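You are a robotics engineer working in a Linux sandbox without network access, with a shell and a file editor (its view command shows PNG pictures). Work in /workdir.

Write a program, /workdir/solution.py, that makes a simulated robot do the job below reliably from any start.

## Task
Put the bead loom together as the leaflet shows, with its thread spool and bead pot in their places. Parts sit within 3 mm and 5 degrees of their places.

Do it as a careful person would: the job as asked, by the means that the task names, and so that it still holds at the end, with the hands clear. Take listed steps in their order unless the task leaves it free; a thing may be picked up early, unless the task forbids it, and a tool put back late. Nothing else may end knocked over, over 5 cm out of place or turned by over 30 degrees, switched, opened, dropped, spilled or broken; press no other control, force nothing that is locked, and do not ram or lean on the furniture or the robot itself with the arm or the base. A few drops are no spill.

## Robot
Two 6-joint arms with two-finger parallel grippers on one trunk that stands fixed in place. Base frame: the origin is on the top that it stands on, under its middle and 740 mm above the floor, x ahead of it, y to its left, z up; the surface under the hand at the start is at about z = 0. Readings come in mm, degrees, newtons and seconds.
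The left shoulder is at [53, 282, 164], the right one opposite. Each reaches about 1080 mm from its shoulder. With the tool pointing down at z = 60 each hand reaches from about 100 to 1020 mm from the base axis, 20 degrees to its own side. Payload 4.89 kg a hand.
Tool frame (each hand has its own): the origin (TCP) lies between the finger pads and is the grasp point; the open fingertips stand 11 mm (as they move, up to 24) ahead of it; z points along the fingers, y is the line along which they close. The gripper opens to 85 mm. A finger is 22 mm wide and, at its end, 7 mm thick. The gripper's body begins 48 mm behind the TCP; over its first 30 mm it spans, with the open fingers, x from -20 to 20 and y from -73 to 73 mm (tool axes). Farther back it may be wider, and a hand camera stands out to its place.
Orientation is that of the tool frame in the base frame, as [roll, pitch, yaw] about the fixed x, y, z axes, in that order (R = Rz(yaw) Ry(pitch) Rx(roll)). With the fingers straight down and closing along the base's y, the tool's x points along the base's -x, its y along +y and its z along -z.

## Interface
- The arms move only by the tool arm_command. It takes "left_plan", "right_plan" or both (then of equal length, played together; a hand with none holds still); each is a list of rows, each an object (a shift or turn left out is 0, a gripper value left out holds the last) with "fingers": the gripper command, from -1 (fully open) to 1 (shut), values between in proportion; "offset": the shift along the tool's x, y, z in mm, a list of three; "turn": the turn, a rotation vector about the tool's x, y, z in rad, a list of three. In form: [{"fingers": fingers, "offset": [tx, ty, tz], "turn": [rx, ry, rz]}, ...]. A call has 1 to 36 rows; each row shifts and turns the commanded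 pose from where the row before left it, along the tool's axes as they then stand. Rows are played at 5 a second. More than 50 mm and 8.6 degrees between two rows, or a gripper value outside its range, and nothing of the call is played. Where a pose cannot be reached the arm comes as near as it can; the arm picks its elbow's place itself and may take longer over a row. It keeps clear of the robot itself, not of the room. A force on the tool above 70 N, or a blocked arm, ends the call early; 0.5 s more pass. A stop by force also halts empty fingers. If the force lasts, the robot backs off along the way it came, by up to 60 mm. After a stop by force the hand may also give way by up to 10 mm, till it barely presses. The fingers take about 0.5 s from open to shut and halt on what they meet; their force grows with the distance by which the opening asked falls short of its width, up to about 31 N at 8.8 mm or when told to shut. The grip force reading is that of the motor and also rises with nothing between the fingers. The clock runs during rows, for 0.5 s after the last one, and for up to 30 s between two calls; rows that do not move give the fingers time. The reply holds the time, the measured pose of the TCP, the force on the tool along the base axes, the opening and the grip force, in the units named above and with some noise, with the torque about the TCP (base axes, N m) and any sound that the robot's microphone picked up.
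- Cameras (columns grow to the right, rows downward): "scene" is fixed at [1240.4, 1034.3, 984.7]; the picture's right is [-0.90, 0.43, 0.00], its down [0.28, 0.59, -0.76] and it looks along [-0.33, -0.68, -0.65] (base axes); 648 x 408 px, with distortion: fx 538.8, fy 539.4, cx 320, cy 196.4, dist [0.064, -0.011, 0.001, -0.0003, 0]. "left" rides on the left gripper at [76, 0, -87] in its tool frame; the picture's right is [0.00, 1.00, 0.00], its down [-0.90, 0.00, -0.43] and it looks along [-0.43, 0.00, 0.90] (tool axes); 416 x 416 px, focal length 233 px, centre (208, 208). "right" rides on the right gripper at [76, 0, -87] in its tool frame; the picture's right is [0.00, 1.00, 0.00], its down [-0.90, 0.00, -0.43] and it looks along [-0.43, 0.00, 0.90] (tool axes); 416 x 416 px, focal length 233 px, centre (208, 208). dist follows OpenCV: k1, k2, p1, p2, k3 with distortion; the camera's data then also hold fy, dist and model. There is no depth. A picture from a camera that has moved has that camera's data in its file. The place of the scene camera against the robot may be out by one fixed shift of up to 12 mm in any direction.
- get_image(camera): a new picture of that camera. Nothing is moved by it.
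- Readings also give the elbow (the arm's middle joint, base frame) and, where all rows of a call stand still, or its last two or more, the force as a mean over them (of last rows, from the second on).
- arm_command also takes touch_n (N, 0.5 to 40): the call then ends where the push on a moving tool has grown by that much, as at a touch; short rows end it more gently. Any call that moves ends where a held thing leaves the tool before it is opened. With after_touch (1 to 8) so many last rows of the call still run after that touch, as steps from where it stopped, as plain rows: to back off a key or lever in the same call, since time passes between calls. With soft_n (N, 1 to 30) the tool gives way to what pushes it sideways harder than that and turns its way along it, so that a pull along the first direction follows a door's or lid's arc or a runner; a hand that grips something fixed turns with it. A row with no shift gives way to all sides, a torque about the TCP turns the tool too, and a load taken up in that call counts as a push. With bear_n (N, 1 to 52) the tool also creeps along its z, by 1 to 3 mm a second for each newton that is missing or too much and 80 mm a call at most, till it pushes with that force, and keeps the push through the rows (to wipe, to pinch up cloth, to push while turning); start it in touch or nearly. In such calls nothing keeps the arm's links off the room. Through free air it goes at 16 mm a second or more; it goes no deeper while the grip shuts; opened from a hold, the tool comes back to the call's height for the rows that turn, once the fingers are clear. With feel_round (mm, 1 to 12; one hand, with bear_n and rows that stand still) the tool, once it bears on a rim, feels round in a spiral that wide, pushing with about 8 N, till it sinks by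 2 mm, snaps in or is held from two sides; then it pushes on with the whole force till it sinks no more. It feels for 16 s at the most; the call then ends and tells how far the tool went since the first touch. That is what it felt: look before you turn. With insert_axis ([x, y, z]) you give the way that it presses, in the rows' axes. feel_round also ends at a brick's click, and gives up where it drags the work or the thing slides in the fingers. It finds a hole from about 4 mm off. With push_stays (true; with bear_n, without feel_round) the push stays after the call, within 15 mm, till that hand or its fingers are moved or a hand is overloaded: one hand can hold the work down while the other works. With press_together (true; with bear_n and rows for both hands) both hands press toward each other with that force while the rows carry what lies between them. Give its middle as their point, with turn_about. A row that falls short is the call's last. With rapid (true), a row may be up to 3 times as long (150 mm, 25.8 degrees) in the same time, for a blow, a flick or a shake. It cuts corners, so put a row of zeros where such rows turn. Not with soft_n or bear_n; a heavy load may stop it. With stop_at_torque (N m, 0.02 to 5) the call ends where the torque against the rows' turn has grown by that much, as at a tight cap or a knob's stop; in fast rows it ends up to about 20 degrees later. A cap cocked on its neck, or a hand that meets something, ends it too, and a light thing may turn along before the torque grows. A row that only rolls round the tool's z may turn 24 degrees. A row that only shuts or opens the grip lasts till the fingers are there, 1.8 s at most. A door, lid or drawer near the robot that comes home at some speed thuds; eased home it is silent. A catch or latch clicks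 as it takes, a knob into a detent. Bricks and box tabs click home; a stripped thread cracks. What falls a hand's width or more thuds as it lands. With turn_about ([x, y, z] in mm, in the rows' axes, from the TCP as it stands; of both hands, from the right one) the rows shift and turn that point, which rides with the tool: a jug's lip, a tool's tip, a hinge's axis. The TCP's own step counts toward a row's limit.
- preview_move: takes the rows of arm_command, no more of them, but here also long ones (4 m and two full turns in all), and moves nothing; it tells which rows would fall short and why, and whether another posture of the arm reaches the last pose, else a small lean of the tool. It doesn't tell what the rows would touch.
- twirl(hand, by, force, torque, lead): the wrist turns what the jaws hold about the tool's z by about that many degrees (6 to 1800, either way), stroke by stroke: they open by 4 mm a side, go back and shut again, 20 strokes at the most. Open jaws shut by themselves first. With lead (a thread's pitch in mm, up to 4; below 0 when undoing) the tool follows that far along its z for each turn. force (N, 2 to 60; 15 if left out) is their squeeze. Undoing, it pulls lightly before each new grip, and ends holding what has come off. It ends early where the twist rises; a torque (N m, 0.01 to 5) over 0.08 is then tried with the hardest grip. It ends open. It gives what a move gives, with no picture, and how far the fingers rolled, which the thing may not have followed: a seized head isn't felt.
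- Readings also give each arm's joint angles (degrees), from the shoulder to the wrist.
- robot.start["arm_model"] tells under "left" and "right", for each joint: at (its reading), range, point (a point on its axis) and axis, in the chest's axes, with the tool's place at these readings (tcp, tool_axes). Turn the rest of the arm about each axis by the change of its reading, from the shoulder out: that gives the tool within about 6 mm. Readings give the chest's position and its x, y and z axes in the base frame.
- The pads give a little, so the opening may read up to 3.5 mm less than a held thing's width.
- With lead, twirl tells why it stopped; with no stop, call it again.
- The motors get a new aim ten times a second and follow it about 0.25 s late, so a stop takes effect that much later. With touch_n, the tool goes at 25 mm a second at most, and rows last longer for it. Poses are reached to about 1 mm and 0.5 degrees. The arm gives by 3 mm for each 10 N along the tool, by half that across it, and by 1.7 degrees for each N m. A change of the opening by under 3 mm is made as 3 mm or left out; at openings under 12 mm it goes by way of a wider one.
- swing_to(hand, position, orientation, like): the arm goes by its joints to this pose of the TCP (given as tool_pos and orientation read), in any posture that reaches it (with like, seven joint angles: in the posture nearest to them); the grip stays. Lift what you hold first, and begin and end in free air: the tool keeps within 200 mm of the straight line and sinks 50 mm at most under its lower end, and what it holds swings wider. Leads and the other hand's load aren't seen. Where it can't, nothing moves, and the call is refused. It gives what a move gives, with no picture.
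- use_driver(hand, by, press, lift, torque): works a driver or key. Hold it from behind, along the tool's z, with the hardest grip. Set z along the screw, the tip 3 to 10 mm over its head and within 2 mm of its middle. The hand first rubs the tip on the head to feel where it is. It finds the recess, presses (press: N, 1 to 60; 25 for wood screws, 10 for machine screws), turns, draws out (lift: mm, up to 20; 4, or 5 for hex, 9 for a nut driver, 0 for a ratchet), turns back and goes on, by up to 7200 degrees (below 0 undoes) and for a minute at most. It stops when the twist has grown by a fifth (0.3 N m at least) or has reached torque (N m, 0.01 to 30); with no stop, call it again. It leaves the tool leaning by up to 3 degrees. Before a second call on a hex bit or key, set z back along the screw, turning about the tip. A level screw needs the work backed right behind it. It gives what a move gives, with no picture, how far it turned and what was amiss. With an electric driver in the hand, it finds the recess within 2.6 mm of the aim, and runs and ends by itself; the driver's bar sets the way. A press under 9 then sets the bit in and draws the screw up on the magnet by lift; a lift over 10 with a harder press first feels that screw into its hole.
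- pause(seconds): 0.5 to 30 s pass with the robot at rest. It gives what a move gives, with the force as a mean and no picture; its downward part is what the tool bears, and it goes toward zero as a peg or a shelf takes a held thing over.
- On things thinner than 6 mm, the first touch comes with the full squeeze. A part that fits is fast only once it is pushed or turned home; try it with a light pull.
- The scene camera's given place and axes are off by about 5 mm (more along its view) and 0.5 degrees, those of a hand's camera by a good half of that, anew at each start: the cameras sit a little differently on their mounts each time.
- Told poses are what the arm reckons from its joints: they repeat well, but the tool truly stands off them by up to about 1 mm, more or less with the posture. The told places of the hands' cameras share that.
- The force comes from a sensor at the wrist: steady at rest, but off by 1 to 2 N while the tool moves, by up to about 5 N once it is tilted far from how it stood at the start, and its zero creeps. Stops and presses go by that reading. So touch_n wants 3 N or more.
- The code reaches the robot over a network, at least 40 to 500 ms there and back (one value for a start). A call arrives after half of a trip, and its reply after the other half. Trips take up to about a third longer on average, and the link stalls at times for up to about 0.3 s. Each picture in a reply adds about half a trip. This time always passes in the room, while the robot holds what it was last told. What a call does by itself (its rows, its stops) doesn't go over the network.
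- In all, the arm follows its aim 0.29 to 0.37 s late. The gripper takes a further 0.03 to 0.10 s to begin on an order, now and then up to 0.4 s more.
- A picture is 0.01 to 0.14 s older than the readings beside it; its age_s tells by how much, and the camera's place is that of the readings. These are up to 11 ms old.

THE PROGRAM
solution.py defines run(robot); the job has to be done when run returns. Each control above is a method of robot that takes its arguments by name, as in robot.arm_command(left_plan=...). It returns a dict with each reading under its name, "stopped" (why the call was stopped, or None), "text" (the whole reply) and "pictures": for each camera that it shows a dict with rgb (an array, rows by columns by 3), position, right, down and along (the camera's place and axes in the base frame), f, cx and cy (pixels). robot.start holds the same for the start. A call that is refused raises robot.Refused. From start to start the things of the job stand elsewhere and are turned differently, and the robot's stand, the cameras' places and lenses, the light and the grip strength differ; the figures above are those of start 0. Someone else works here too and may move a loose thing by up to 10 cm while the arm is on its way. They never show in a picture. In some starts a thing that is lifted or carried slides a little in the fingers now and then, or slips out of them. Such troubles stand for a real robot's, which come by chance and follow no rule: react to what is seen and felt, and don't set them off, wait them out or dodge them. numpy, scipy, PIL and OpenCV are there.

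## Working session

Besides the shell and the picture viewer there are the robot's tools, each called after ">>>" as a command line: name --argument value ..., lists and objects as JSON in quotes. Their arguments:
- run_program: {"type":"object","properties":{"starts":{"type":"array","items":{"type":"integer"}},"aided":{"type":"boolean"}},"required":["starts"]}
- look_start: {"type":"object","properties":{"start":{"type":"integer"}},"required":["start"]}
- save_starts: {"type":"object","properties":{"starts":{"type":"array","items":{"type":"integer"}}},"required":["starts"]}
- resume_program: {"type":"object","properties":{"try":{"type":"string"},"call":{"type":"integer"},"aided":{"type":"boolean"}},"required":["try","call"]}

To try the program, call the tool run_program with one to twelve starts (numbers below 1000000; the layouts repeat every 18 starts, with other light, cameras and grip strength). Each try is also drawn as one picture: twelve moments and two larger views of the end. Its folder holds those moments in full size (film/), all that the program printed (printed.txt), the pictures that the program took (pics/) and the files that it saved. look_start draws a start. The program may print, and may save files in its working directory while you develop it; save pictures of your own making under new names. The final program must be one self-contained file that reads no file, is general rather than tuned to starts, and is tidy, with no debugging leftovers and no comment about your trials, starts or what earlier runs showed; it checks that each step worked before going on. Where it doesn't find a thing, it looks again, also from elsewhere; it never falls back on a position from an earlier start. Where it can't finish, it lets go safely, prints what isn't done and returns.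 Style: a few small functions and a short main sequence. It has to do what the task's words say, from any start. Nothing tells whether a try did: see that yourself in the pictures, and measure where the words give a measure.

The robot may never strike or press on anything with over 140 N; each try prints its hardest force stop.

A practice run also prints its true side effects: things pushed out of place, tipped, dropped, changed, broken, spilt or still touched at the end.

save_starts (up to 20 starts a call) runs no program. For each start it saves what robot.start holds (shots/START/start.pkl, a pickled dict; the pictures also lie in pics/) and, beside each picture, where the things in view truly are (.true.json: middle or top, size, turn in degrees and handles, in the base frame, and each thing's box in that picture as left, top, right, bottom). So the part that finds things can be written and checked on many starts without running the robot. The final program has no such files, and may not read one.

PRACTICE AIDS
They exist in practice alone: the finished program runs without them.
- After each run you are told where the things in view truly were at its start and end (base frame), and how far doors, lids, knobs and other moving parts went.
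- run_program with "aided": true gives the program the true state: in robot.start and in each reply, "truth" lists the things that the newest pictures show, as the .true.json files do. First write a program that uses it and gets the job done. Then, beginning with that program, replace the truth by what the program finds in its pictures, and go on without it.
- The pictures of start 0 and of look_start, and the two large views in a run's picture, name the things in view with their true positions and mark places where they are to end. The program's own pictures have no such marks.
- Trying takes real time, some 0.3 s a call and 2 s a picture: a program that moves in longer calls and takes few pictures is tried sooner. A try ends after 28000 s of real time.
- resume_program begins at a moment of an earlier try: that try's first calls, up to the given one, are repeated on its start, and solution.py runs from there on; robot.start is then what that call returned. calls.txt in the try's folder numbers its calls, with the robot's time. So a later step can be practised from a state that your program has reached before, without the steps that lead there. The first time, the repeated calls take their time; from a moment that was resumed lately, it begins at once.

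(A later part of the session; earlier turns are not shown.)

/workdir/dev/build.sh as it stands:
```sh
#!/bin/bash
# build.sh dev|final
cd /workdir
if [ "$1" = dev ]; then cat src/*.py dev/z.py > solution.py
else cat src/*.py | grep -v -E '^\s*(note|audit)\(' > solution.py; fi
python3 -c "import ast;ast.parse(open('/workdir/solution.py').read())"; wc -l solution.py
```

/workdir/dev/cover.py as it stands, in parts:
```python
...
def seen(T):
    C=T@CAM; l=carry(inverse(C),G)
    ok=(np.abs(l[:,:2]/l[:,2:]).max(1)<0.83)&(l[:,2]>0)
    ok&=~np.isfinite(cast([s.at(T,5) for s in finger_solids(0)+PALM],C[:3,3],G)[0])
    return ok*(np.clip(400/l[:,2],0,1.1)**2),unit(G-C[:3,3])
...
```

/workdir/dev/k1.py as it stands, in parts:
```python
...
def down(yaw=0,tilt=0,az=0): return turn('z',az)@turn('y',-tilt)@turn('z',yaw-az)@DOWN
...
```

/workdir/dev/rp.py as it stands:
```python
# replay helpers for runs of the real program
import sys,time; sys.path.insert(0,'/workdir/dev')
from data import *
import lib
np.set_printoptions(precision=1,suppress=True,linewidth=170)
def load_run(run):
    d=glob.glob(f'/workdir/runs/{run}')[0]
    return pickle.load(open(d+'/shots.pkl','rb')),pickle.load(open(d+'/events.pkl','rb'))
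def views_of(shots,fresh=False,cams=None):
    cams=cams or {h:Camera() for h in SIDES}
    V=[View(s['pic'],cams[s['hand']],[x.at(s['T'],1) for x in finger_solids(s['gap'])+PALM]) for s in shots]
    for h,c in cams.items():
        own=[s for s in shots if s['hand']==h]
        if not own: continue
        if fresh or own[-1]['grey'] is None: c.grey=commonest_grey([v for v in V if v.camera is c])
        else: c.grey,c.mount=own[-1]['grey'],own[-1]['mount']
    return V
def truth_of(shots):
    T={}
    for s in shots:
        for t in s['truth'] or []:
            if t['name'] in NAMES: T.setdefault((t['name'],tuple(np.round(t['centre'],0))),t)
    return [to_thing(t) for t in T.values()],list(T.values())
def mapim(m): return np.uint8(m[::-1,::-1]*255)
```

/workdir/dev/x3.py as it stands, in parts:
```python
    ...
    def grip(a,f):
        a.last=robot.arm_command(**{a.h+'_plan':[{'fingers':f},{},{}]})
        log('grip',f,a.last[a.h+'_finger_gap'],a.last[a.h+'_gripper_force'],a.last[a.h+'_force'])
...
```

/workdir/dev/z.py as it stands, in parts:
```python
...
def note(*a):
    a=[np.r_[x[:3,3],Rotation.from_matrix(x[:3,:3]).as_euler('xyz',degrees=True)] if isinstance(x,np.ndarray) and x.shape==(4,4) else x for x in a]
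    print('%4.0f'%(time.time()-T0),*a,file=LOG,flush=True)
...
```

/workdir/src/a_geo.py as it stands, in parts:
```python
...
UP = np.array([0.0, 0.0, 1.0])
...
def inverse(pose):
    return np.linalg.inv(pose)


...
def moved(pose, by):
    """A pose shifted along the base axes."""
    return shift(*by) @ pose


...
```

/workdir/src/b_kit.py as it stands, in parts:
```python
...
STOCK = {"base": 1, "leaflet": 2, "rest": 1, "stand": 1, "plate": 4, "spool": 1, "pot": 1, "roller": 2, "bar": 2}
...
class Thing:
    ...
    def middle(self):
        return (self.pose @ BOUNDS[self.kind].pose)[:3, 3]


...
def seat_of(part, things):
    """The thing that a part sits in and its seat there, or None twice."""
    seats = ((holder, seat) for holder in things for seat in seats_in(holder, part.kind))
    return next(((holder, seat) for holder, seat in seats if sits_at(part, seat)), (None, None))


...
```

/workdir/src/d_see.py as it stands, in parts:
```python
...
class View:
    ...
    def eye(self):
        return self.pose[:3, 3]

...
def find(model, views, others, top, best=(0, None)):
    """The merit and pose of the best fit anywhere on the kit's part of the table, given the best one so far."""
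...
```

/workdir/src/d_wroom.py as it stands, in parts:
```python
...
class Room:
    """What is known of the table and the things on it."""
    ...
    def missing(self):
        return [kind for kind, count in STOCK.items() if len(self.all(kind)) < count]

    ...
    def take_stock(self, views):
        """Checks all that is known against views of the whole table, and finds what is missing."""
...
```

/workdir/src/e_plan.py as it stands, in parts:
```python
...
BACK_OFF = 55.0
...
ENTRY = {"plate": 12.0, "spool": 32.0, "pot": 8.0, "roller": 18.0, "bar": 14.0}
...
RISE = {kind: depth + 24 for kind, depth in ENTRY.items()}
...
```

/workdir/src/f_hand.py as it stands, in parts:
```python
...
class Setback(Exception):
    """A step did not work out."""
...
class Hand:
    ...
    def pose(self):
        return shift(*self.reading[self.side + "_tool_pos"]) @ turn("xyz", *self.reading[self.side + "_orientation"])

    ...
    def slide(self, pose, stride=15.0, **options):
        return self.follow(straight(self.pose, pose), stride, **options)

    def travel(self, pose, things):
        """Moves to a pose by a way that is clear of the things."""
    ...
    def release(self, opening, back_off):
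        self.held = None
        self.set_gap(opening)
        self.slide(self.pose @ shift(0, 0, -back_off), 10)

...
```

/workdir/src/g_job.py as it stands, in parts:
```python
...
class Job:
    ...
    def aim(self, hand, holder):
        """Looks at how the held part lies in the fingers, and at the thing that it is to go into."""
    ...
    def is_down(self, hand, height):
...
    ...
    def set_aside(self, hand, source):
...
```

```bash
cd /workdir; cat src/f_hand.py src/g_job.py
```

```text
# ---------------------------------------------------------------- moving

class Setback(Exception):
    """A step did not work out."""


class Surprise(Setback):
    """A step was sound, but a thing slipped or was not where it had been."""


def straight(start, end):
    """Poses along the straight way from one pose to another."""
    return np.array([start @ step_pose(share * step_between(start, end)) for share in np.linspace(0, 1, 9)])


def rows_along(poses, stride):
    """Rows that lead through closely spaced poses, gently at both ends and by at most stride mm each."""
    steps = np.array([step_between(a, b) for a, b in zip(poses, poses[1:])])
    lengths = np.maximum(np.linalg.norm(steps[:, :3], axis=1), 330 * np.linalg.norm(steps[:, 3:], axis=1))
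    ends = np.r_[0, np.cumsum(lengths + 1e-6)]
    count = int(np.ceil(ends[-1] / stride)) + 2 * (ends[-1] > stride)
    speeds = np.minimum(np.minimum(np.arange(count), np.arange(count)[::-1]) + 1, 3)
    stops = np.interp(np.r_[0, np.cumsum(speeds)] / speeds.sum() * ends[-1], ends, np.arange(len(ends)))
    index = np.minimum(stops.astype(int), len(steps) - 1)
    poses = [poses[i] @ step_pose((stop - i) * steps[i]) for i, stop in zip(index, stops)]
    steps = [step_between(a, b).tolist() for a, b in zip(poses, poses[1:])]
    return [{"offset": step[:3], "turn": step[3:]} for step in steps]


class Hand:
    """One arm with its gripper and camera."""

    def __init__(self, robot, side):
        self.robot, self.side, self.reading, self.camera = robot, side, robot.start, Camera()
        self.held = self.grip = self.hold = None      # the thing in the fingers, its grip, its pose in the tool

    @property
    def pose(self):
        return shift(*self.reading[self.side + "_tool_pos"]) @ turn("xyz", *self.reading[self.side + "_orientation"])

    @property
    def gap(self):
        return self.reading[self.side + "_finger_gap"]

    @property
    def side_load(self):
        return np.hypot(*self.reading[self.side + "_force"][:2])

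    def command(self, rows, **options):
        """Plays the rows; tells whether they ended at a touch."""
        for first in range(0, len(rows), 36):
            try:
                self.reading = self.robot.arm_command(**{self.side + "_plan": rows[first:first + 36]}, **options)
            except self.robot.Refused as refusal:
                raise Setback(f"the {self.side} arm refused a move: {refusal}")
            note(self.side, self.reading["time"], len(rows), options, self.pose[:3, 3].round(1), self.gap, self.reading[self.side + "_force"], (self.reading["stopped"] or "")[:110])
            stop = self.reading["stopped"] or ""
            if self.held:
                self.held.pose = self.pose @ self.hold
                if self.gap < self.grip.width / 2 or "left the tool" in stop:
                    kind, self.held = self.held.kind, None
                    raise Surprise(f"the {kind} slipped out of the fingers")
            if "as was asked" in stop:
                return True
            if stop and "feel_round" not in options:
                raise Setback(f"the {self.side} arm {stop}")
        return False

    def follow(self, poses, stride, **options):
        """Moves through closely spaced poses; tells whether it ended at a touch."""
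        return self.command(rows_along(poses, stride) + [{}], **options)

    def slide(self, pose, stride=15.0, **options):
        return self.follow(straight(self.pose, pose), stride, **options)

    def travel(self, pose, things):
        """Moves to a pose by a way that is clear of the things."""
        balls = finger_balls(round(self.gap))
        if self.held:
            balls = np.vstack([balls] + [solid.at(self.hold).balls() for solid in SHAPES[self.held.kind]])
        start, end = joints_for(self.side, self.pose, 12), joints_for(self.side, pose, 6)
        others = [thing for thing in things if thing is not self.held]
        route = np.isfinite(start + end).all() and find_route(self.side, start, end, balls, others)
        if not route:
            raise Setback(f"the {self.side} arm has no free way")
        for a, b in zip([start] + route, route):
            self.follow(arm_at(self.side, joint_line(a, b))[0], 32 if self.held else 45)
        if np.linalg.norm(self.pose[:3, 3] - pose[:3, 3]) > 10:
            raise Setback(f"the {self.side} arm fell short")

    def set_gap(self, gap):
        self.command([{"fingers": float(np.clip(1 - gap / 42.5, -1, 1))}, {}])

    def grasp(self, thing, grip):
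        """Moves in on a thing by touch, and shuts the fingers on it."""
        tool = thing.pose @ grip.tool
        self.slide(tool @ shift(0, 0, -45))
        self.slide(tool, 5, touch_n=4)
        if np.linalg.norm(self.pose[:3, 3] - tool[:3, 3]) > 5:
            raise Setback(f"the fingers met something on their way to the {thing.kind}")
        self.set_gap(0)
        if not max(grip.width - 6, 1) < self.gap < grip.width + 3:
            raise Setback(f"the fingers did not shut on the {thing.kind}")
        self.held, self.grip, self.hold = thing, grip, inverse(grip.tool)

    def release(self, opening, back_off):
        self.held = None
        self.set_gap(opening)
        self.slide(self.pose @ shift(0, 0, -back_off), 10)

    def view(self):
        picture = self.robot.get_image(camera=self.side)["pictures"][self.side]
        return View(picture, self.camera, [solid.at(self.pose, 1) for solid in finger_solids(self.gap) + PALM])


# ---------------------------------------------------------------- the job

LOOKOUTS = [(450, -260, 450, 0, 0), (480, -520, 430, 0, 15), (720, -560, 310, 35, -20), (820, -560, 310, 100, -20),
            (820, -200, 310, 100, -20), (720, -30, 310, 35, -20), (820, -300, 310, -100, -20)]


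class Job:
    def __init__(self, robot):
        self.hands, self.room = {side: Hand(robot, side) for side in SIDES}, Room()
        self.chance = np.random.default_rng(0)
        self.busy = None        # the hand that is out over the table
        self.homes = {}         # where each leaflet stood before it was first moved
        self.failed = []        # transfers that did not work out
        self.missed = []        # kinds and poses of things that did not show from close by
        self.looks = 0

    def use(self, side):
        """Parks the other hand, so that this one has the table to itself."""
        if self.busy and self.busy.side != side:
            self.park()
        self.busy = self.hands[side]
        return self.busy

    def park(self):
        if self.busy:
            self.busy.travel(hover(self.busy.side, *PARKED), self.room.things)
        self.busy = None

    def look_round(self, side):
        """Pictures of one half of the table, from other places each time."""
        hand, views = self.use(side), []
        hand.set_gap(0)
        for lookout in LOOKOUTS:
            change = self.chance.uniform(-1, 1, 5) * [30, 50, 0, 20, 0] * (self.looks > 0)
            with suppress(Setback):
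                hand.travel(hover(side, *(lookout + change)), self.room.things)
                views.append(hand.view())
        if hand.camera.grey is None:
            hand.camera.grey = commonest_grey(views)
        return views

    def survey(self):
        """Finds out where everything is, looking again while something is missing."""
        views = [self.busy.view()] if self.busy else []
        for _ in range(3):
            views += [view for side in sorted(SIDES, key=lambda side: self.hands[side] is not self.busy)
                      for view in self.look_round(side)]
            self.looks += 1
            self.room.take_stock(views)
            audit("survey", self.room)
            if not self.room.missing():
                break

    def confirm(self, thing, view):
        """Corrects a thing's pose from close by. One that hardly shows is believed once a survey finds it again."""
        missed_here = any(kind == thing.kind and max(mismatch(kind, thing.pose, pose)) < 7
                          for kind, pose in self.missed)
        if not self.room.recheck(thing, [view]) and not missed_here:
            self.missed.append((thing.kind, thing.pose))
            raise Surprise(f"the {thing.kind} is not where it should be")

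    def best_transfer(self, parts, targets, options):
        """The cheapest transfer of one of the parts to one of the targets, and the shoves that have to come first."""
        best, limit = (None, []), 30.0
        for (shoves, things), part in product(options, parts):
            transfer = plan_transfer(part, targets, things, self.failed, limit - SHOVE_COST * len(shoves))
            if transfer:
                best, limit = (transfer, shoves), transfer.cost + SHOVE_COST * len(shoves)
        return best

    def stopovers(self, part, attitudes):
        """Poses in which a part could be set down on the table, at random."""
        room = self.room
        free = room.top if room.ground is None else room.top & room.ground
        clearance = np.minimum(ground_clearance(room.besides(part)), ndimage.distance_transform_edt(free) * CELL)
        spots = CELLS[(clearance > BOUNDS[part.kind].half.max() + 25) & (np.abs(CELLS[..., 0] - 780) < 130)]
        for spot in self.chance.permutation(spots)[:60]:
            yield shift(*spot) @ turn("z", self.chance.uniform(0, 360)) @ self.chance.choice(attitudes)

    def detours(self, part, seats, options):
        """Transfers that set a part down where another grip can take it to a seat, each with the shoves before it."""
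        later = [(shoves, [thing for thing in things if thing is not part]) for shoves, things in options]
        for pose in self.stopovers(part, ATTITUDES[part.kind]):
            there, shoves = self.best_transfer([part], [pose], options)
            onward = there and self.best_transfer([Thing(part.kind, pose)], seats, later)[0]
            if onward:
                yield replace(there, cost=there.cost + SHOVE_COST * len(shoves) + onward.cost), shoves

    def inspect(self, part, view):
        """Corrects the pose of a part, and first that of what it sits in."""
        holder = seat_of(part, self.room.things)[0]
        for thing in [holder, part] if holder else [part]:
            self.confirm(thing, view)

    def take(self, hand, transfer):
        """Takes hold of a part, if it lies as planned. Tells whether it did."""
        part, grip = transfer.part, transfer.grip
        planned, symmetry = part.pose, inverse(part.pose) @ transfer.source
        hand.set_gap(grip.opening)
        hand.travel(transfer.source @ grip.tool @ shift(0, 0, -BACK_OFF), self.room.things)
        self.inspect(part, hand.view())
        audit("before grip", self.room, part)
        if max(mismatch(part.kind, part.pose, planned)) > 7 or seat_of(part, self.room.all("base"))[0]:
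            return False
        part.pose = part.pose @ symmetry
        hand.grasp(part, grip)
        return True

    def aim(self, hand, holder):
        """Looks at how the held part lies in the fingers, and at the thing that it is to go into."""
        part, view = hand.held, hand.view()
        part.pose = hand.pose @ inverse(hand.grip.tool)
        merit, pose = locate_held(part, hand.pose, view, self.room.besides(part))
        if merit > FOUND:
            part.pose = pose
        hand.hold = inverse(hand.pose) @ part.pose
        if holder:
            self.confirm(holder, view)
        audit("aiming", self.room, part, *[holder] * bool(holder))

    def is_down(self, hand, height):
        """Whether the held part is seated with the hand this far above its place, as it may slide in the fingers."""
        if height > MOST_SLIP[hand.held.kind]:
            return False
        if height < LOWEST_RIM:
            return True
        part, view, others = hand.held, hand.view(), self.room.besides(hand.held)
        seated, *above = (locate_held(Thing(part.kind, moved(part.pose, -slid * UP)), hand.pose, view, others)[0]
                          for slid in (height, max(height - ENTRY[part.kind], 0), 0))
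        note("  is_down", round(seated, 2), above)
        return seated > max(above)

    def put_down(self, hand, target):
        """Lowers the held part onto a target by touch, feeling for the seat if it is one, and lets go of it there."""
        part, entry = hand.held, ENTRY[hand.held.kind]
        holder = seat_of(Thing(part.kind, target), self.room.things)[0]
        frame = holder or Thing(part.kind, target)
        place = inverse(frame.pose) @ target

        def tool_at(height):
            return moved(frame.pose @ place, height * UP) @ inverse(hand.hold)

        def height():
            return part.pose[2, 3] - target[2, 3]

        hand.travel(tool_at(RISE[part.kind]), self.room.things)
        for stop in (RISE[part.kind], entry + 5):
            hand.slide(tool_at(stop), 5, touch_n=4)
            self.aim(hand, holder)
        hand.slide(tool_at(height()), 3)
        hand.slide(tool_at(-8), 2, touch_n=4)
        note("first touch", round(height(), 1))
        askew = part.kind == "plate" and height() > entry + 2.5      # it has slid in the fingers, and could wedge
        if holder and height() > 3 and not askew:      # a harder press would turn the part in the fingers
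            hand.command([{}, {}], bear_n=3, feel_round=4, insert_axis=(-hand.pose[2, :3]).tolist())
        note("height", round(height(), 1))
        if holder and not self.is_down(hand, height()):
            hand.slide(moved(hand.pose, entry * UP), 5)
            raise Setback(f"the {part.kind} does not go in")
        self.room.in_doubt |= height() > 3
        part.pose = frame.pose @ place
        hand.release(hand.grip.opening, BACK_OFF)

    def set_aside(self, hand, source):
        """Stands the held part on the table, where it comes straight and can be taken afresh; else at its source."""
        part = hand.held
        hand.slide(moved(hand.pose, 25 * UP), 5)
        spots = self.stopovers(part, ATTITUDES[part.kind][:1])
        spot = plan_set_down(hand.side, part, hand.grip, spots, self.room.things)
        note("==== ASIDE", spot)
        self.put_down(hand, source if spot is None else spot)

    def transfer(self, transfer):
        """Moves a part to its target and checks it there; a part that does not get there is set aside."""
        hand, part = self.use(transfer.side), transfer.part
        if not self.take(hand, transfer):
            return
        source = part.pose
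        try:
            hand.slide(moved(hand.pose, RISE[part.kind] * UP), 6)
            self.put_down(hand, transfer.target)
        except Setback:
            if hand.held:
                self.set_aside(hand, source)
            else:
                part.pose = source
            raise
        self.inspect(part, hand.view())
        audit("released", self.room, part)

    def shove(self, shove):
        """Pinches a leaflet by its top edge and slides it along its way."""
        hand, leaflet, grip = self.use(shove.side), shove.leaflet, shove.grip
        hand.set_gap(grip.opening)
        hand.travel(leaflet.pose @ grip.tool @ shift(0, 0, -PINCH_BACK_OFF), self.room.things)
        self.homes.setdefault(leaflet, leaflet.pose)
        audit("before pinch", self.room, leaflet, shot=hand)
        hand.grasp(leaflet, grip)
        way = moved(shove.way, SKIM * UP) @ grip.tool
        hand.slide(moved(hand.pose, SKIM * UP), 4)
        if hand.follow(np.vstack([[hand.pose], way[3:]]), 20, touch_n=8):
            raise Setback("the leaflet met something on its way")
        self.room.in_doubt |= hand.side_load > 4
        hand.slide(moved(way[-1], -(SKIM + 4) * UP), 3, touch_n=5)
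        if near(shove.way[-1])(grounded(leaflet.pose)) > 25:
            raise Setback("the leaflet did not get to its place")
        leaflet.pose = shove.way[-1]
        hand.release(grip.opening, PINCH_BACK_OFF)
        audit("shoved", self.room, leaflet, shot=hand)

    def assemble(self):
        """Takes the next step in building the loom. Tells whether there was one."""
        parts, seats = self.room.open_work()
        if not parts:
            return False
        options = clearings(self.room, self.homes)
        transfer, shoves = self.best_transfer(parts, seats, options)
        if not transfer:
            detours = [detour for part in parts for detour in islice(self.detours(part, seats, options), 5)]
            transfer, shoves = min(detours, key=lambda detour: detour[0].cost, default=(None, []))
        note("==== PLAN", parts[0].kind, transfer and (transfer.side, round(transfer.cost, 1), transfer.source[:3, 3], transfer.target[:3, 3], (transfer.source @ transfer.grip.tool)[:3, 2], (transfer.target @ transfer.grip.tool)[:3, 2]), [(s.side, s.way[-1][:2, 3]) for s in shoves])
        if shoves:
            self.shove(shoves[0])
        elif transfer:
            try:
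                self.transfer(transfer)
            except Setback as setback:
                self.failed += [] if isinstance(setback, Surprise) else [transfer]
                raise
        return bool(transfer)

    def displaced(self, by):
        return [leaflet for leaflet, home in self.homes.items() if near(home)(leaflet.pose) > by]

    def tidy(self):
        """Slides a leaflet back to where it stood, the one moved last if it can. Tells whether there was one."""
        shoves = [plan_shove(leaflet, near(self.homes[leaflet]), self.room.things, self.room)
                  for leaflet in self.displaced(28)[::-1]]
        shoves = [shove for shove in shoves if shove and near(shove.way[0])(shove.way[-1]) > 12]
        if shoves:
            self.shove(min(shoves, key=lambda shove: near(self.homes[shove.leaflet])(shove.way[-1]) > 25))
        return bool(shoves)

    def let_go(self):
        """Gets the busy hand free: sets down what it still holds, opens and backs away."""
        hand = self.busy
        if hand and hand.held:
            with suppress(Setback):
                hand.slide(moved(hand.pose, -hand.held.middle * UP), 4, touch_n=4)
        if hand:
            with suppress(Setback):
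                hand.release(hand.gap + 12, BACK_OFF)
        for leaflet in self.room.all("leaflet"):
            leaflet.pose = grounded(leaflet.pose)

    def persist(self, step, tries):
        """Repeats a step while there is one to take, taking stock anew after each setback."""
        for _ in range(tries):
            try:
                if self.room.in_doubt:
                    self.survey()
                if not step():
                    return
            except Setback as setback:
                print(f"Setback: {setback}.")
                note("SETBACK", setback)
                self.let_go()
                self.room.in_doubt = True

    def undone(self):
        """What the last look showed to be left to do."""
        room = self.room
        seated = [part.kind for base in room.all("base") for part in room.riders(base)]
        lacking = {kind: len(places) - seated.count(kind) for kind, places in PLACES.items()}
        lacking["leaflet"] = len(self.displaced(45))
        return [f"{count} x {kind} not in place" for kind, count in lacking.items() if count > 0]


def run(robot):
    job = Job(robot)
    for _ in range(3):
        job.persist(job.assemble, 30)
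        job.persist(job.tidy, 10)
        job.room.in_doubt = True
        job.persist(job.park, 3)
        if not job.undone():
            print("The loom is put together.")
            return
    print("Not done:", "; ".join(job.undone()))
```

```bash
cd /workdir; export OMP_NUM_THREADS=1; cat dev/m1.py; cat dev/lib.py | head -80; cat /tmp/q0.txt /tmp/q1.txt; cat dev/q2.py
```

```text
import sys,resource; sys.path.insert(0,'/workdir/dev')
from rp import *
rss=lambda: resource.getrusage(resource.RUSAGE_SELF).ru_maxrss//1024
last=[0]
def nt(*a):
    if rss()>last[0]+5: last[0]=rss(); print(last[0],a[:2])
lib.note=nt
nt('import')
S,E=load_run(sys.argv[1]); S=S[:14]; import gc; gc.collect(); nt('load')
V=views_of(S,fresh=True); room=Room(); t0=time.time(); room.take_stock(V); nt('stock'); print(time.time()-t0)
del V
clearings(room,{}); nt('clear')
p,s=room.open_work(); plan_transfer(room.all('roller')[0],seats_in(room.all('base')[0],'roller'),room.things,[],30); nt('plan')
import glob,pickle,os
_src=''.join(open(f).read() for f in sorted(glob.glob('/workdir/src/*.py')))
def note(*a): print(*a)
def audit(*a): pass
exec(compile(_src,'/workdir/solution_all.py','exec'))
open('/workdir/solution_all.py','w').write(_src)
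def overlay(view,things,others=(),scale=3,crop=True,reach=3):
    im=cv2.resize(np.clip(view.rgb*(160/view.camera.grey),0,255).astype('u1')[:,:,::-1],None,fx=scale,fy=scale,interpolation=cv2.INTER_CUBIC)
    allp=[]
    for t in things:
        e=visible_edges(t,view,others)
        if e is None: continue
        P,g,off,w=match_edges(e,t.pose,view,reach)
        px=(view.project(P)+.5)*scale-.5; allp.append(px)
        for p,o,ww in zip(px,off,w):
            c=(255,0,0) if ww<0.1 else (0,255,0) if abs(o)<0.7 else (0,0,255)
            cv2.circle(im,(int(round(p[0])),int(round(p[1]))),1,c,-1)
    if crop and allp:
        a=np.vstack(allp); lo=np.maximum(a.min(0)-25,0).astype(int); hi=(a.max(0)+25).astype(int)
        im=im[lo[1]:hi[1],lo[0]:hi[0]]
    return im
def tile(ims,out,cell=(400,400),cols=3):
    o=[]
    for im in ims:
        s=min(cell[0]/im.shape[1],cell[1]/im.shape[0])
        im=cv2.resize(im,None,fx=s,fy=s,interpolation=cv2.INTER_AREA if s<1 else cv2.INTER_LINEAR)[:cell[1],:cell[0]]
        c=np.zeros((cell[1],cell[0],3),'u1');c[:im.shape[0],:im.shape[1]]=im;o.append(c)
    while len(o)%cols:o.append(o[0]*0)
    cv2.imwrite(out,np.vstack([np.hstack(o[i:i+cols]) for i in range(0,len(o),cols)]))
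0 08 B880,-50,-92 plR0 plR2 plR4 [l] plL5 [r] spR2 poR0 roR1 roL12 baL4 baL7 [r] [l]  [0, 0] 56s
# plan-only rehearsal from each stored first survey
import sys; sys.path.insert(0,'/workdir/dev')
from rp import *
lib.note=lambda *a:None
exec(os.environ.get('PRE','pass'),lib.__dict__)
runs={}
for d in sorted(glob.glob('/workdir/runs/0[12][0-9]_*'))[::-1]:
    if d.split('/')[-1][:3]>='012' and os.path.exists(d+'/events.pkl'): runs.setdefault(int(d.split('start')[1])%18,d)
class R: start={}
for lay,d in sorted(runs.items()):
    if not eval(sys.argv[1]): continue
    E=pickle.load(open(d+'/events.pkl','rb')); e=[e for e in E if e['tag']=='survey' and len(e['things'])==15][0]
    job=Job(R); room=job.room; room.things=[Thing(*t) for t in e['things']]; room.top,room.ground=e['top'],e['ground']; out=[]; t0=time.time()
    rng=np.random.default_rng(lay+100*int(sys.argv[2]))
    for t in room.things:
        if t.kind=='base' or t.kind in RODS+('pot','spool') and corners_of(t.solids())[:,2].min()<.5 and abs(t.pose[2,2 if t.kind in RODS else 0])<.01:
            cl=ground_clearance(room.besides(t)); b=BOUNDS[t.kind]; P=carry(b.pose,np.stack(np.meshgrid(*[np.linspace(-h,h,25) for h in b.half]),-1).reshape(-1,3))
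            for _ in range(400):
                p=nudged(t.kind,t.pose,np.r_[rng.uniform(-70,70,2),0,0,0,rng.uniform(-3.14,3.14)]); Q=carry(p,P)
                if look_up(cl,Q).min()>14 and Q[:,0].max()<1048 and Q[:,0].min()>670 and look_up(room.top,Q).all(): t.pose=p; break
    b=room.all('base')[0]; out.append('B%.0f,%.0f,%.0f'%(*b.pose[:2,3],np.degrees(np.arctan2(b.pose[1,0],b.pose[0,0]))))
    def transfer(t): t.part.pose=t.target; out.append('%s%s%.0f'%(t.part.kind[:2],t.side[0].upper(),t.cost)+'*'*(not seat_of(t.part,room.things)[0]))
    def shove(s):
        job.homes.setdefault(s.leaflet,s.leaflet.pose); s.leaflet.pose=s.way[-1]
        o='left' if s.side=='right' else 'right'
        h=arm_at(o,joints_for(o,hover(o,*PARKED)))[1][:1]
        dmin=SHAPES['leaflet'][0].distance(carry(inverse(s.way),h)[:,0]).min()
        cl=np.minimum(ndimage.distance_transform_edt(room.ground|(ground_clearance([Thing('leaflet',job.homes[s.leaflet])])<5))*CELL-CELL,ground_clearance([t for t in room.things if t is not s.leaflet]))
        c=BOUNDS['leaflet'].corners()[[0,2,6,4,0]]; P=np.vstack([np.linspace(a,b_,40) for a,b_ in zip(c,c[1:])]); m=look_up(cl,carry(s.way,P)).min(1)
        0 and out.append('c%.0f/%.0f'%(m[4:-4].min() if len(m)>8 else 99,m[-1]))
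        out.append('['+s.side[0]+']')
    job.transfer,job.shove=transfer,shove
    for _ in range(30):
        if not job.assemble(): break
    for _ in range(10):
        if not job.tidy(): break
    print(lay,d[-2:],' '.join(out),job.undone() or '',[round(near(h)(l.pose)) for l,h in job.homes.items()],'%.0fs'%(time.time()-t0),flush=True)
```

```bash
cd /workdir; export OMP_NUM_THREADS=1; python3 - <<'EOF'
import re
p='src/g_job.py'; s=open(p).read()
a=s.index('    def put_down(self, hand, target):'); b=s.index('    def set_aside(self, hand, source):')
new='''    def line_up(self, hand, target, holder):
        """Brings the held part close over a target, aiming anew on the way down. Gives the target as last seen."""
        kind = hand.held.kind
        frame = holder or Thing(kind, target)
        place = inverse(frame.pose) @ target
        hand.travel(hand.tool_over(target, RISE[kind]), self.room.things)
        for height in (RISE[kind], ENTRY[kind] + 5):
            hand.slide(hand.tool_over(frame.pose @ place, height), 5, touch_n=4)
            self.aim(hand, holder)
        target = frame.pose @ place
        hand.slide(hand.tool_over(target, hand.height_over(target)), 3)
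        return target

    def put_down(self, hand, target):
        """Lowers the held part onto a target by touch, feeling for the seat if it is one, and lets go of it there."""
        part, entry = hand.held, ENTRY[hand.held.kind]
        holder = seat_of(Thing(part.kind, target), self.room.things)[0]
        target = self.line_up(hand, target, holder)
        hand.slide(hand.tool_over(target, -8), 2, touch_n=4)
        note("first touch", round(hand.height_over(target), 1))
        askew = part.kind == "plate" and hand.height_over(target) > entry + 2.5      # it could wedge in its slot
        if holder and hand.height_over(target) > 3 and not askew:      # a harder press would turn it in the fingers
            hand.command([{}, {}], bear_n=3, feel_round=4, insert_axis=(-hand.pose[2, :3]).tolist())
        height = hand.height_over(target)
        note("height", round(height, 1))
        if holder and not self.is_down(hand, height):
            hand.slide(moved(hand.pose, entry * UP), 5)
            raise Setback(f"the {part.kind} does not go in")
        self.room.in_doubt |= height > 3
        part.pose = target
        hand.release(hand.grip.opening, BACK_OFF)

'''
open(p,'w').write(s[:a]+new+s[b:])
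p='src/f_hand.py'; s=open(p).read()
s=s.replace('''    def command(self, rows, **options):''','''    def tool_over(self, target, height):
        """The tool's pose that has the held thing this far above a target."""
        return moved(target, height * UP) @ inverse(self.hold)

    def height_over(self, target):
        return self.held.pose[2, 3] - target[2, 3]

    def command(self, rows, **options):''')
open(p,'w').write(s)
EOF
cat > dev/e1.py <<'EOF'
import sys; sys.path.insert(0,'/workdir/dev')
from rp import *
lib.note=lambda *a:None
S,E=load_run(sys.argv[1]); S=S[:14]
V=views_of(S,fresh=True); room=Room(); room.take_stock(V); print(room.missing(), [(t.kind,t.middle.round()) for t in room.things])
# no pixel of the colour at all
for v in V[:2]:
    v.rgb=np.full_like(v.rgb,160)
    for k in ('hues','bare','tones'): v.__dict__.pop(k,None)
for kind in STOCK:
    print(kind, find(Thing(kind,np.eye(4)),V[:2],[],room.top)[0], find(Thing(kind,np.eye(4)),V[:2],room.things,room.top)[0])
EOF
python3 dev/e1.py 024_start112 2>&1 | tail -20; cat /tmp/q0.txt /tmp/q1.txt
```

```text
[] [('base', array([875., -16.,  26.])), ('leaflet', array([ 535., -261.,  124.])), ('leaflet', array([552., 234., 124.])), ('rest', array([945., 292.,  12.])), ('stand', array([ 912., -320.,    8.])), ('plate', array([ 933., -386.,   46.])), ('plate', array([ 919., -342.,   46.])), ('plate', array([ 905., -298.,   46.])), ('plate', array([ 891., -254.,   46.])), ('spool', array([1023., -232.,   19.])), ('pot', array([746., 197.,  18.])), ('roller', array([792., 266.,  12.])), ('roller', array([793., 336.,  12.])), ('bar', array([893., 182.,   6.])), ('bar', array([868., 439.,   6.]))]
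base 0 0
leaflet 0 0
rest 0 0
stand 0 0
plate 0 0
spool 0 0
pot 0 0
roller 0 0
bar 0 0
0 08 B880,-50,-92 plR0 plR2 plR4 [l] plL5 [r] spR2 poR0 roR1 roL12 baL4 baL7 [r] [l]  [0, 0] 56s
1 09 B796,44,112 plR0 plR2 plR3 [l] plL3 spR0 poL0 roL1 roL8 baL4 baL8 [l]  [0] 38s
2 10 B915,-43,-71 plR3 plR4 [r] plR5 plR8 spR2 [l] poL2 roL1 roL13* roR2 baL4 baL6 [l] [r]  [0, 0] 87s
0 08 B890,-70,-113 plR0 plR0 [l] [l] plR1 plR4 spR2 poR0 roR1 [l] roL12 baL5 [l] baL12* [l] baL5 [r] [l]  [0, 0] 95s
1 09 B795,40,100 plR0 plR1 plR2 [r] plR3 spR0 poL2 [l] roL1 roL4 baL4 baL4 [l] [r]  [0, 0] 62s
```

```bash
cd /workdir; export OMP_NUM_THREADS=1; dev/build.sh final; grep -n -E "note|audit|truth|open\(|pickle|start [0-9]|trial|TODO|debug" solution.py; awk 'length>120' solution.py | wc -l; python3 - <<'EOF'
import ast,collections
src=open('/workdir/solution.py').read(); t=ast.parse(src)
names=collections.Counter(n.id for n in ast.walk(t) if isinstance(n,ast.Name))+collections.Counter(n.attr for n in ast.walk(t) if isinstance(n,ast.Attribute))
for n in ast.walk(t):
    if isinstance(n,(ast.FunctionDef,ast.ClassDef)):
        if not names[n.name] and not n.name.startswith('__'): print('unused',n.name)
        if isinstance(n,ast.FunctionDef) and n.end_lineno-n.lineno>22: print('long',n.name,n.end_lineno-n.lineno+1)
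for n in t.body:
    if isinstance(n,ast.Assign):
        for x in ast.walk(n.targets[0]):
            if isinstance(x,ast.Name) and names[x.id]<2: print('unused const',x.id)
    if isinstance(n,(ast.Import,ast.ImportFrom)):
        for a in n.names:
            if not names[a.asname or a.name]: print('unused import',a.name)
EOF
sleep 560; cat /tmp/q0.txt /tmp/q1.txt
```

```text
1761 solution.py
827:            trials = nudged(self.kind, poses[:, None], steps @ spread.T)
828:            scores = self.scores(trials.reshape(-1, 4, 4)).reshape(trials.shape[:2])
829:            poses, scores = trials[np.arange(len(poses)), scores.argmax(1)], scores.max(1)
838:        trial = replace(self.model, pose=pose)
839:        share = fit({trial: spread}, self.views, self.others)[trial]
840:        return share + 0.5 * self.scores(trial.pose[None])[0], trial.pose
0
long visible_edges 26
long match_edges 24
long fit 38
long find_route 27
long leaflet_poses 24
unused run
0 08 B880,-50,-92 plR0 plR2 plR4 [l] plL5 [r] spR2 poR0 roR1 roL12 baL4 baL7 [r] [l]  [0, 0] 56s
1 09 B796,44,112 plR0 plR2 plR3 [l] plL3 spR0 poL0 roL1 roL8 baL4 baL8 [l]  [0] 38s
2 10 B915,-43,-71 plR3 plR4 [r] plR5 plR8 spR2 [l] poL2 roL1 roL13* roR2 baL4 baL6 [l] [r]  [0, 0] 87s
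3 11 B848,-66,-56 plR0 plR0 plR5 [l] [l] plR3 spR0 poR0 roL3 roR5 [r] baL4 [l] baL12* [l] baL5 [r] [l]  [0, 0] 97s
4 12 B873,-34,-174 plR0 plR0 [l] [l] plR2 plR3 spR1 poR0 roL1 [r] roL4 baL4 baL5 [r] [l]  [0, 0] 59s
5 13 B827,41,98 plR0 plR1 plR3 [l] [l] plR5 spL0 [l] poL0 roL1 roL4 baL4 baL4 [l]  [0, 0] 56s
6 32 B901,-141,-57 plR0 plR0 plR3 plR6 spR0 [l] poL5 roL5 [l] ['1 x roller not in place', '2 x bar not in place'] [0] 46s
7 15 B869,-91,-62 plR0 plR0 plR3 plR5 spR0 poR0 roL4 [r] roR8 baL4 baR8 [r]  [0] 41s
8 16 B840,-40,7 plR0 plR0 plR2 plR5 spR0 [l] poL0 roL1 roL4 baL4 baL5 [l]  [0] 36s
9 17 B829,7,-97 plR0 plR0 plR2 [l] [l] plR3 spL0 poR1 roL3 [l] roL8 baL4 baL4 [r] [l]  [0, 0] 54s
10 00 B886,-73,2 plR0 plR3 plR4 [l] [l] plR2 spR0 poR0 roL1 [r] roL6 baL3 [l] baL14* [l] baR5 [r] [l]  [0, 0] 93s
11 01 B773,-135,99 plR0 plR0 plR0 plR1 [r] spR2 poR0 roL3 roR3 baL4 [l] baR18 [l] [r]  [0, 0] 54s
0 08 B890,-70,-113 plR0 plR0 [l] [l] plR1 plR4 spR2 poR0 roR1 [l] roL12 baL5 [l] baL12* [l] baL5 [r] [l]  [0, 0] 95s
1 09 B795,40,100 plR0 plR1 plR2 [r] plR3 spR0 poL2 [l] roL1 roL4 baL4 baL4 [l] [r]  [0, 0] 62s
2 10 B874,-11,116 plR0 plR1 [r] plR4 plR6 spR0 [l] poL0 roL1 roL6 baL4 baL5 [l] [r]  [0, 0] 55s
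3 11 B782,-51,-83 plR0 plR0 plR1 plR2 spR0 [l] poL0 roL2 [r] roR5 baL4 baL5 [r] [l]  [0, 0] 47s
4 12 B813,-48,80 plR0 plR0 plR0 [r] plR1 spR1 poR2 roL3 [l] roL2 baL4 baL4 [l] [r]  [0, 0] 46s
5 13 B798,49,-91 plR0 plR0 plR1 [l] plL3 spL0 poL0 roL1 roL3 baL4 baL10 [l]  [0] 37s
6 32 B809,-22,-63 plR0 plR2 plR3 [l] plR3 spR0 poL0 [r] roR7 roR15* roR1 baL5 [r] [l] ['1 x bar not in place'] [0, 0] 75s
7 15 B906,-91,121 plR0 plR1 plR4 plR4* [l] [l] plR4 spR0 poR0 roR2 [l] roL14* [r] roR2 [r] baL5 baL8 [r] [l]  [0, 0] 100s
8 16 B840,-13,10 plR0 plR0 plR3 [l] [l] plR2 spR0 poL1 roL1 [l] roL3 baL4 baL5 [l]  [0, 0] 46s
9 17 B837,43,-113 plR0 plR0 [l] [l] plR1 plR4 spL0 poR3 [l] roL1 roR8 baL4 baL4 [r] [l]  [0, 0] 60s
10 00 B873,-42,-22 plR0 plR0 plR3 [l] [l] plR4 spR0 poR0 roR3 [l] roL4 baL3 baL11 [r] [l]  [0, 0] 70s
11 01 B841,-114,-85 plR0 plR0 plR0 plR3 [r] spR1 poR1 roL4 roR7 baL4 [l] baR18 [l] [r]  [0, 0] 64s
```

```bash
for i in $(seq 56); do pgrep -f dev/q2.py >/dev/null || break; sleep 10; done; tail -n 6 /tmp/q0.txt /tmp/q1.txt
```

```text
==> /tmp/q0.txt <==
12 20 B874,107,-54 plR5 [l] [r] plR3 plL7 plR0* plL0 spL0 poL0 roL1 roL5 baL4 baL4 [r] [l]  [0, 0] 74s
13 03 B873,-100,-179 plR0 plR0 plR3 [l] [l] plR2 spR0 poL1 roL1 [l] roL15* roR9 baL4 baL6 [r] [l]  [0, 0] 106s
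14 04 B782,30,-92 plR0 plR0 plR1 [r] plR1 spR1 [l] poL0 roL1 roL2 baL4 baL4 [l] [r]  [0, 0] 47s
15 05 B869,-57,-118 plR0 plR0 plR3 [l] [l] plR2 spR0 poR0 [r] roL5 roL12 baL6 [l] baL7 [r]  [0, 0] 80s
16 24 B831,28,96 plR0 plR1 plR1 [l] plL2 [l] spR2 [l] poL1 roL1 roL2 baL4 baL4 [r] [l]  [0, 0] 43s
17 07 B958,-57,82 plR1 [r] plR4 plR5 [l] plL6 spR1 poR1 roR2 roL3 baL6 baL10 [l] [r]  [0, 0] 52s

==> /tmp/q1.txt <==
12 20 B816,42,80 plR0 plR0 plR2 [l] [l] plR3 spR0 poL0 roL3 [l] roL1 baL4 baL4 [r] [l]  [0, 0] 61s
13 03 B878,-65,-33 plR0 plR1 plR2 [l] [l] plR4 spR0 poR1 roL1 roL10* roR2 baL4 [r] baL6 [r] [l]  [0, 0] 91s
14 04 B890,99,-178 plR0 [l] plL3 plL5 [l] plR4 spR2 [l] poL0 roL1 roL3 baL4 baL5 [r] [l]  [0, 0] 71s
15 05 B890,-68,74 plR0 plR1 plR3 [l] [r] plR4 spR0 poR1 roL5 [r] roL12 baL7 [l] baL6 [r]  [0, 0] 74s
16 24 B806,37,100 plR0 plR1 plR1 [l] plL1 spL3 poL0 roL1 roL2 baL4 baL4 [l]  [0] 30s
17 07 B917,66,-92 plR2 [r] plR4 [l] plL4 plL6 spR3 poL1 roL1 roR2 baL4 baL8 [l] [r]  [0, 0] 53s
```

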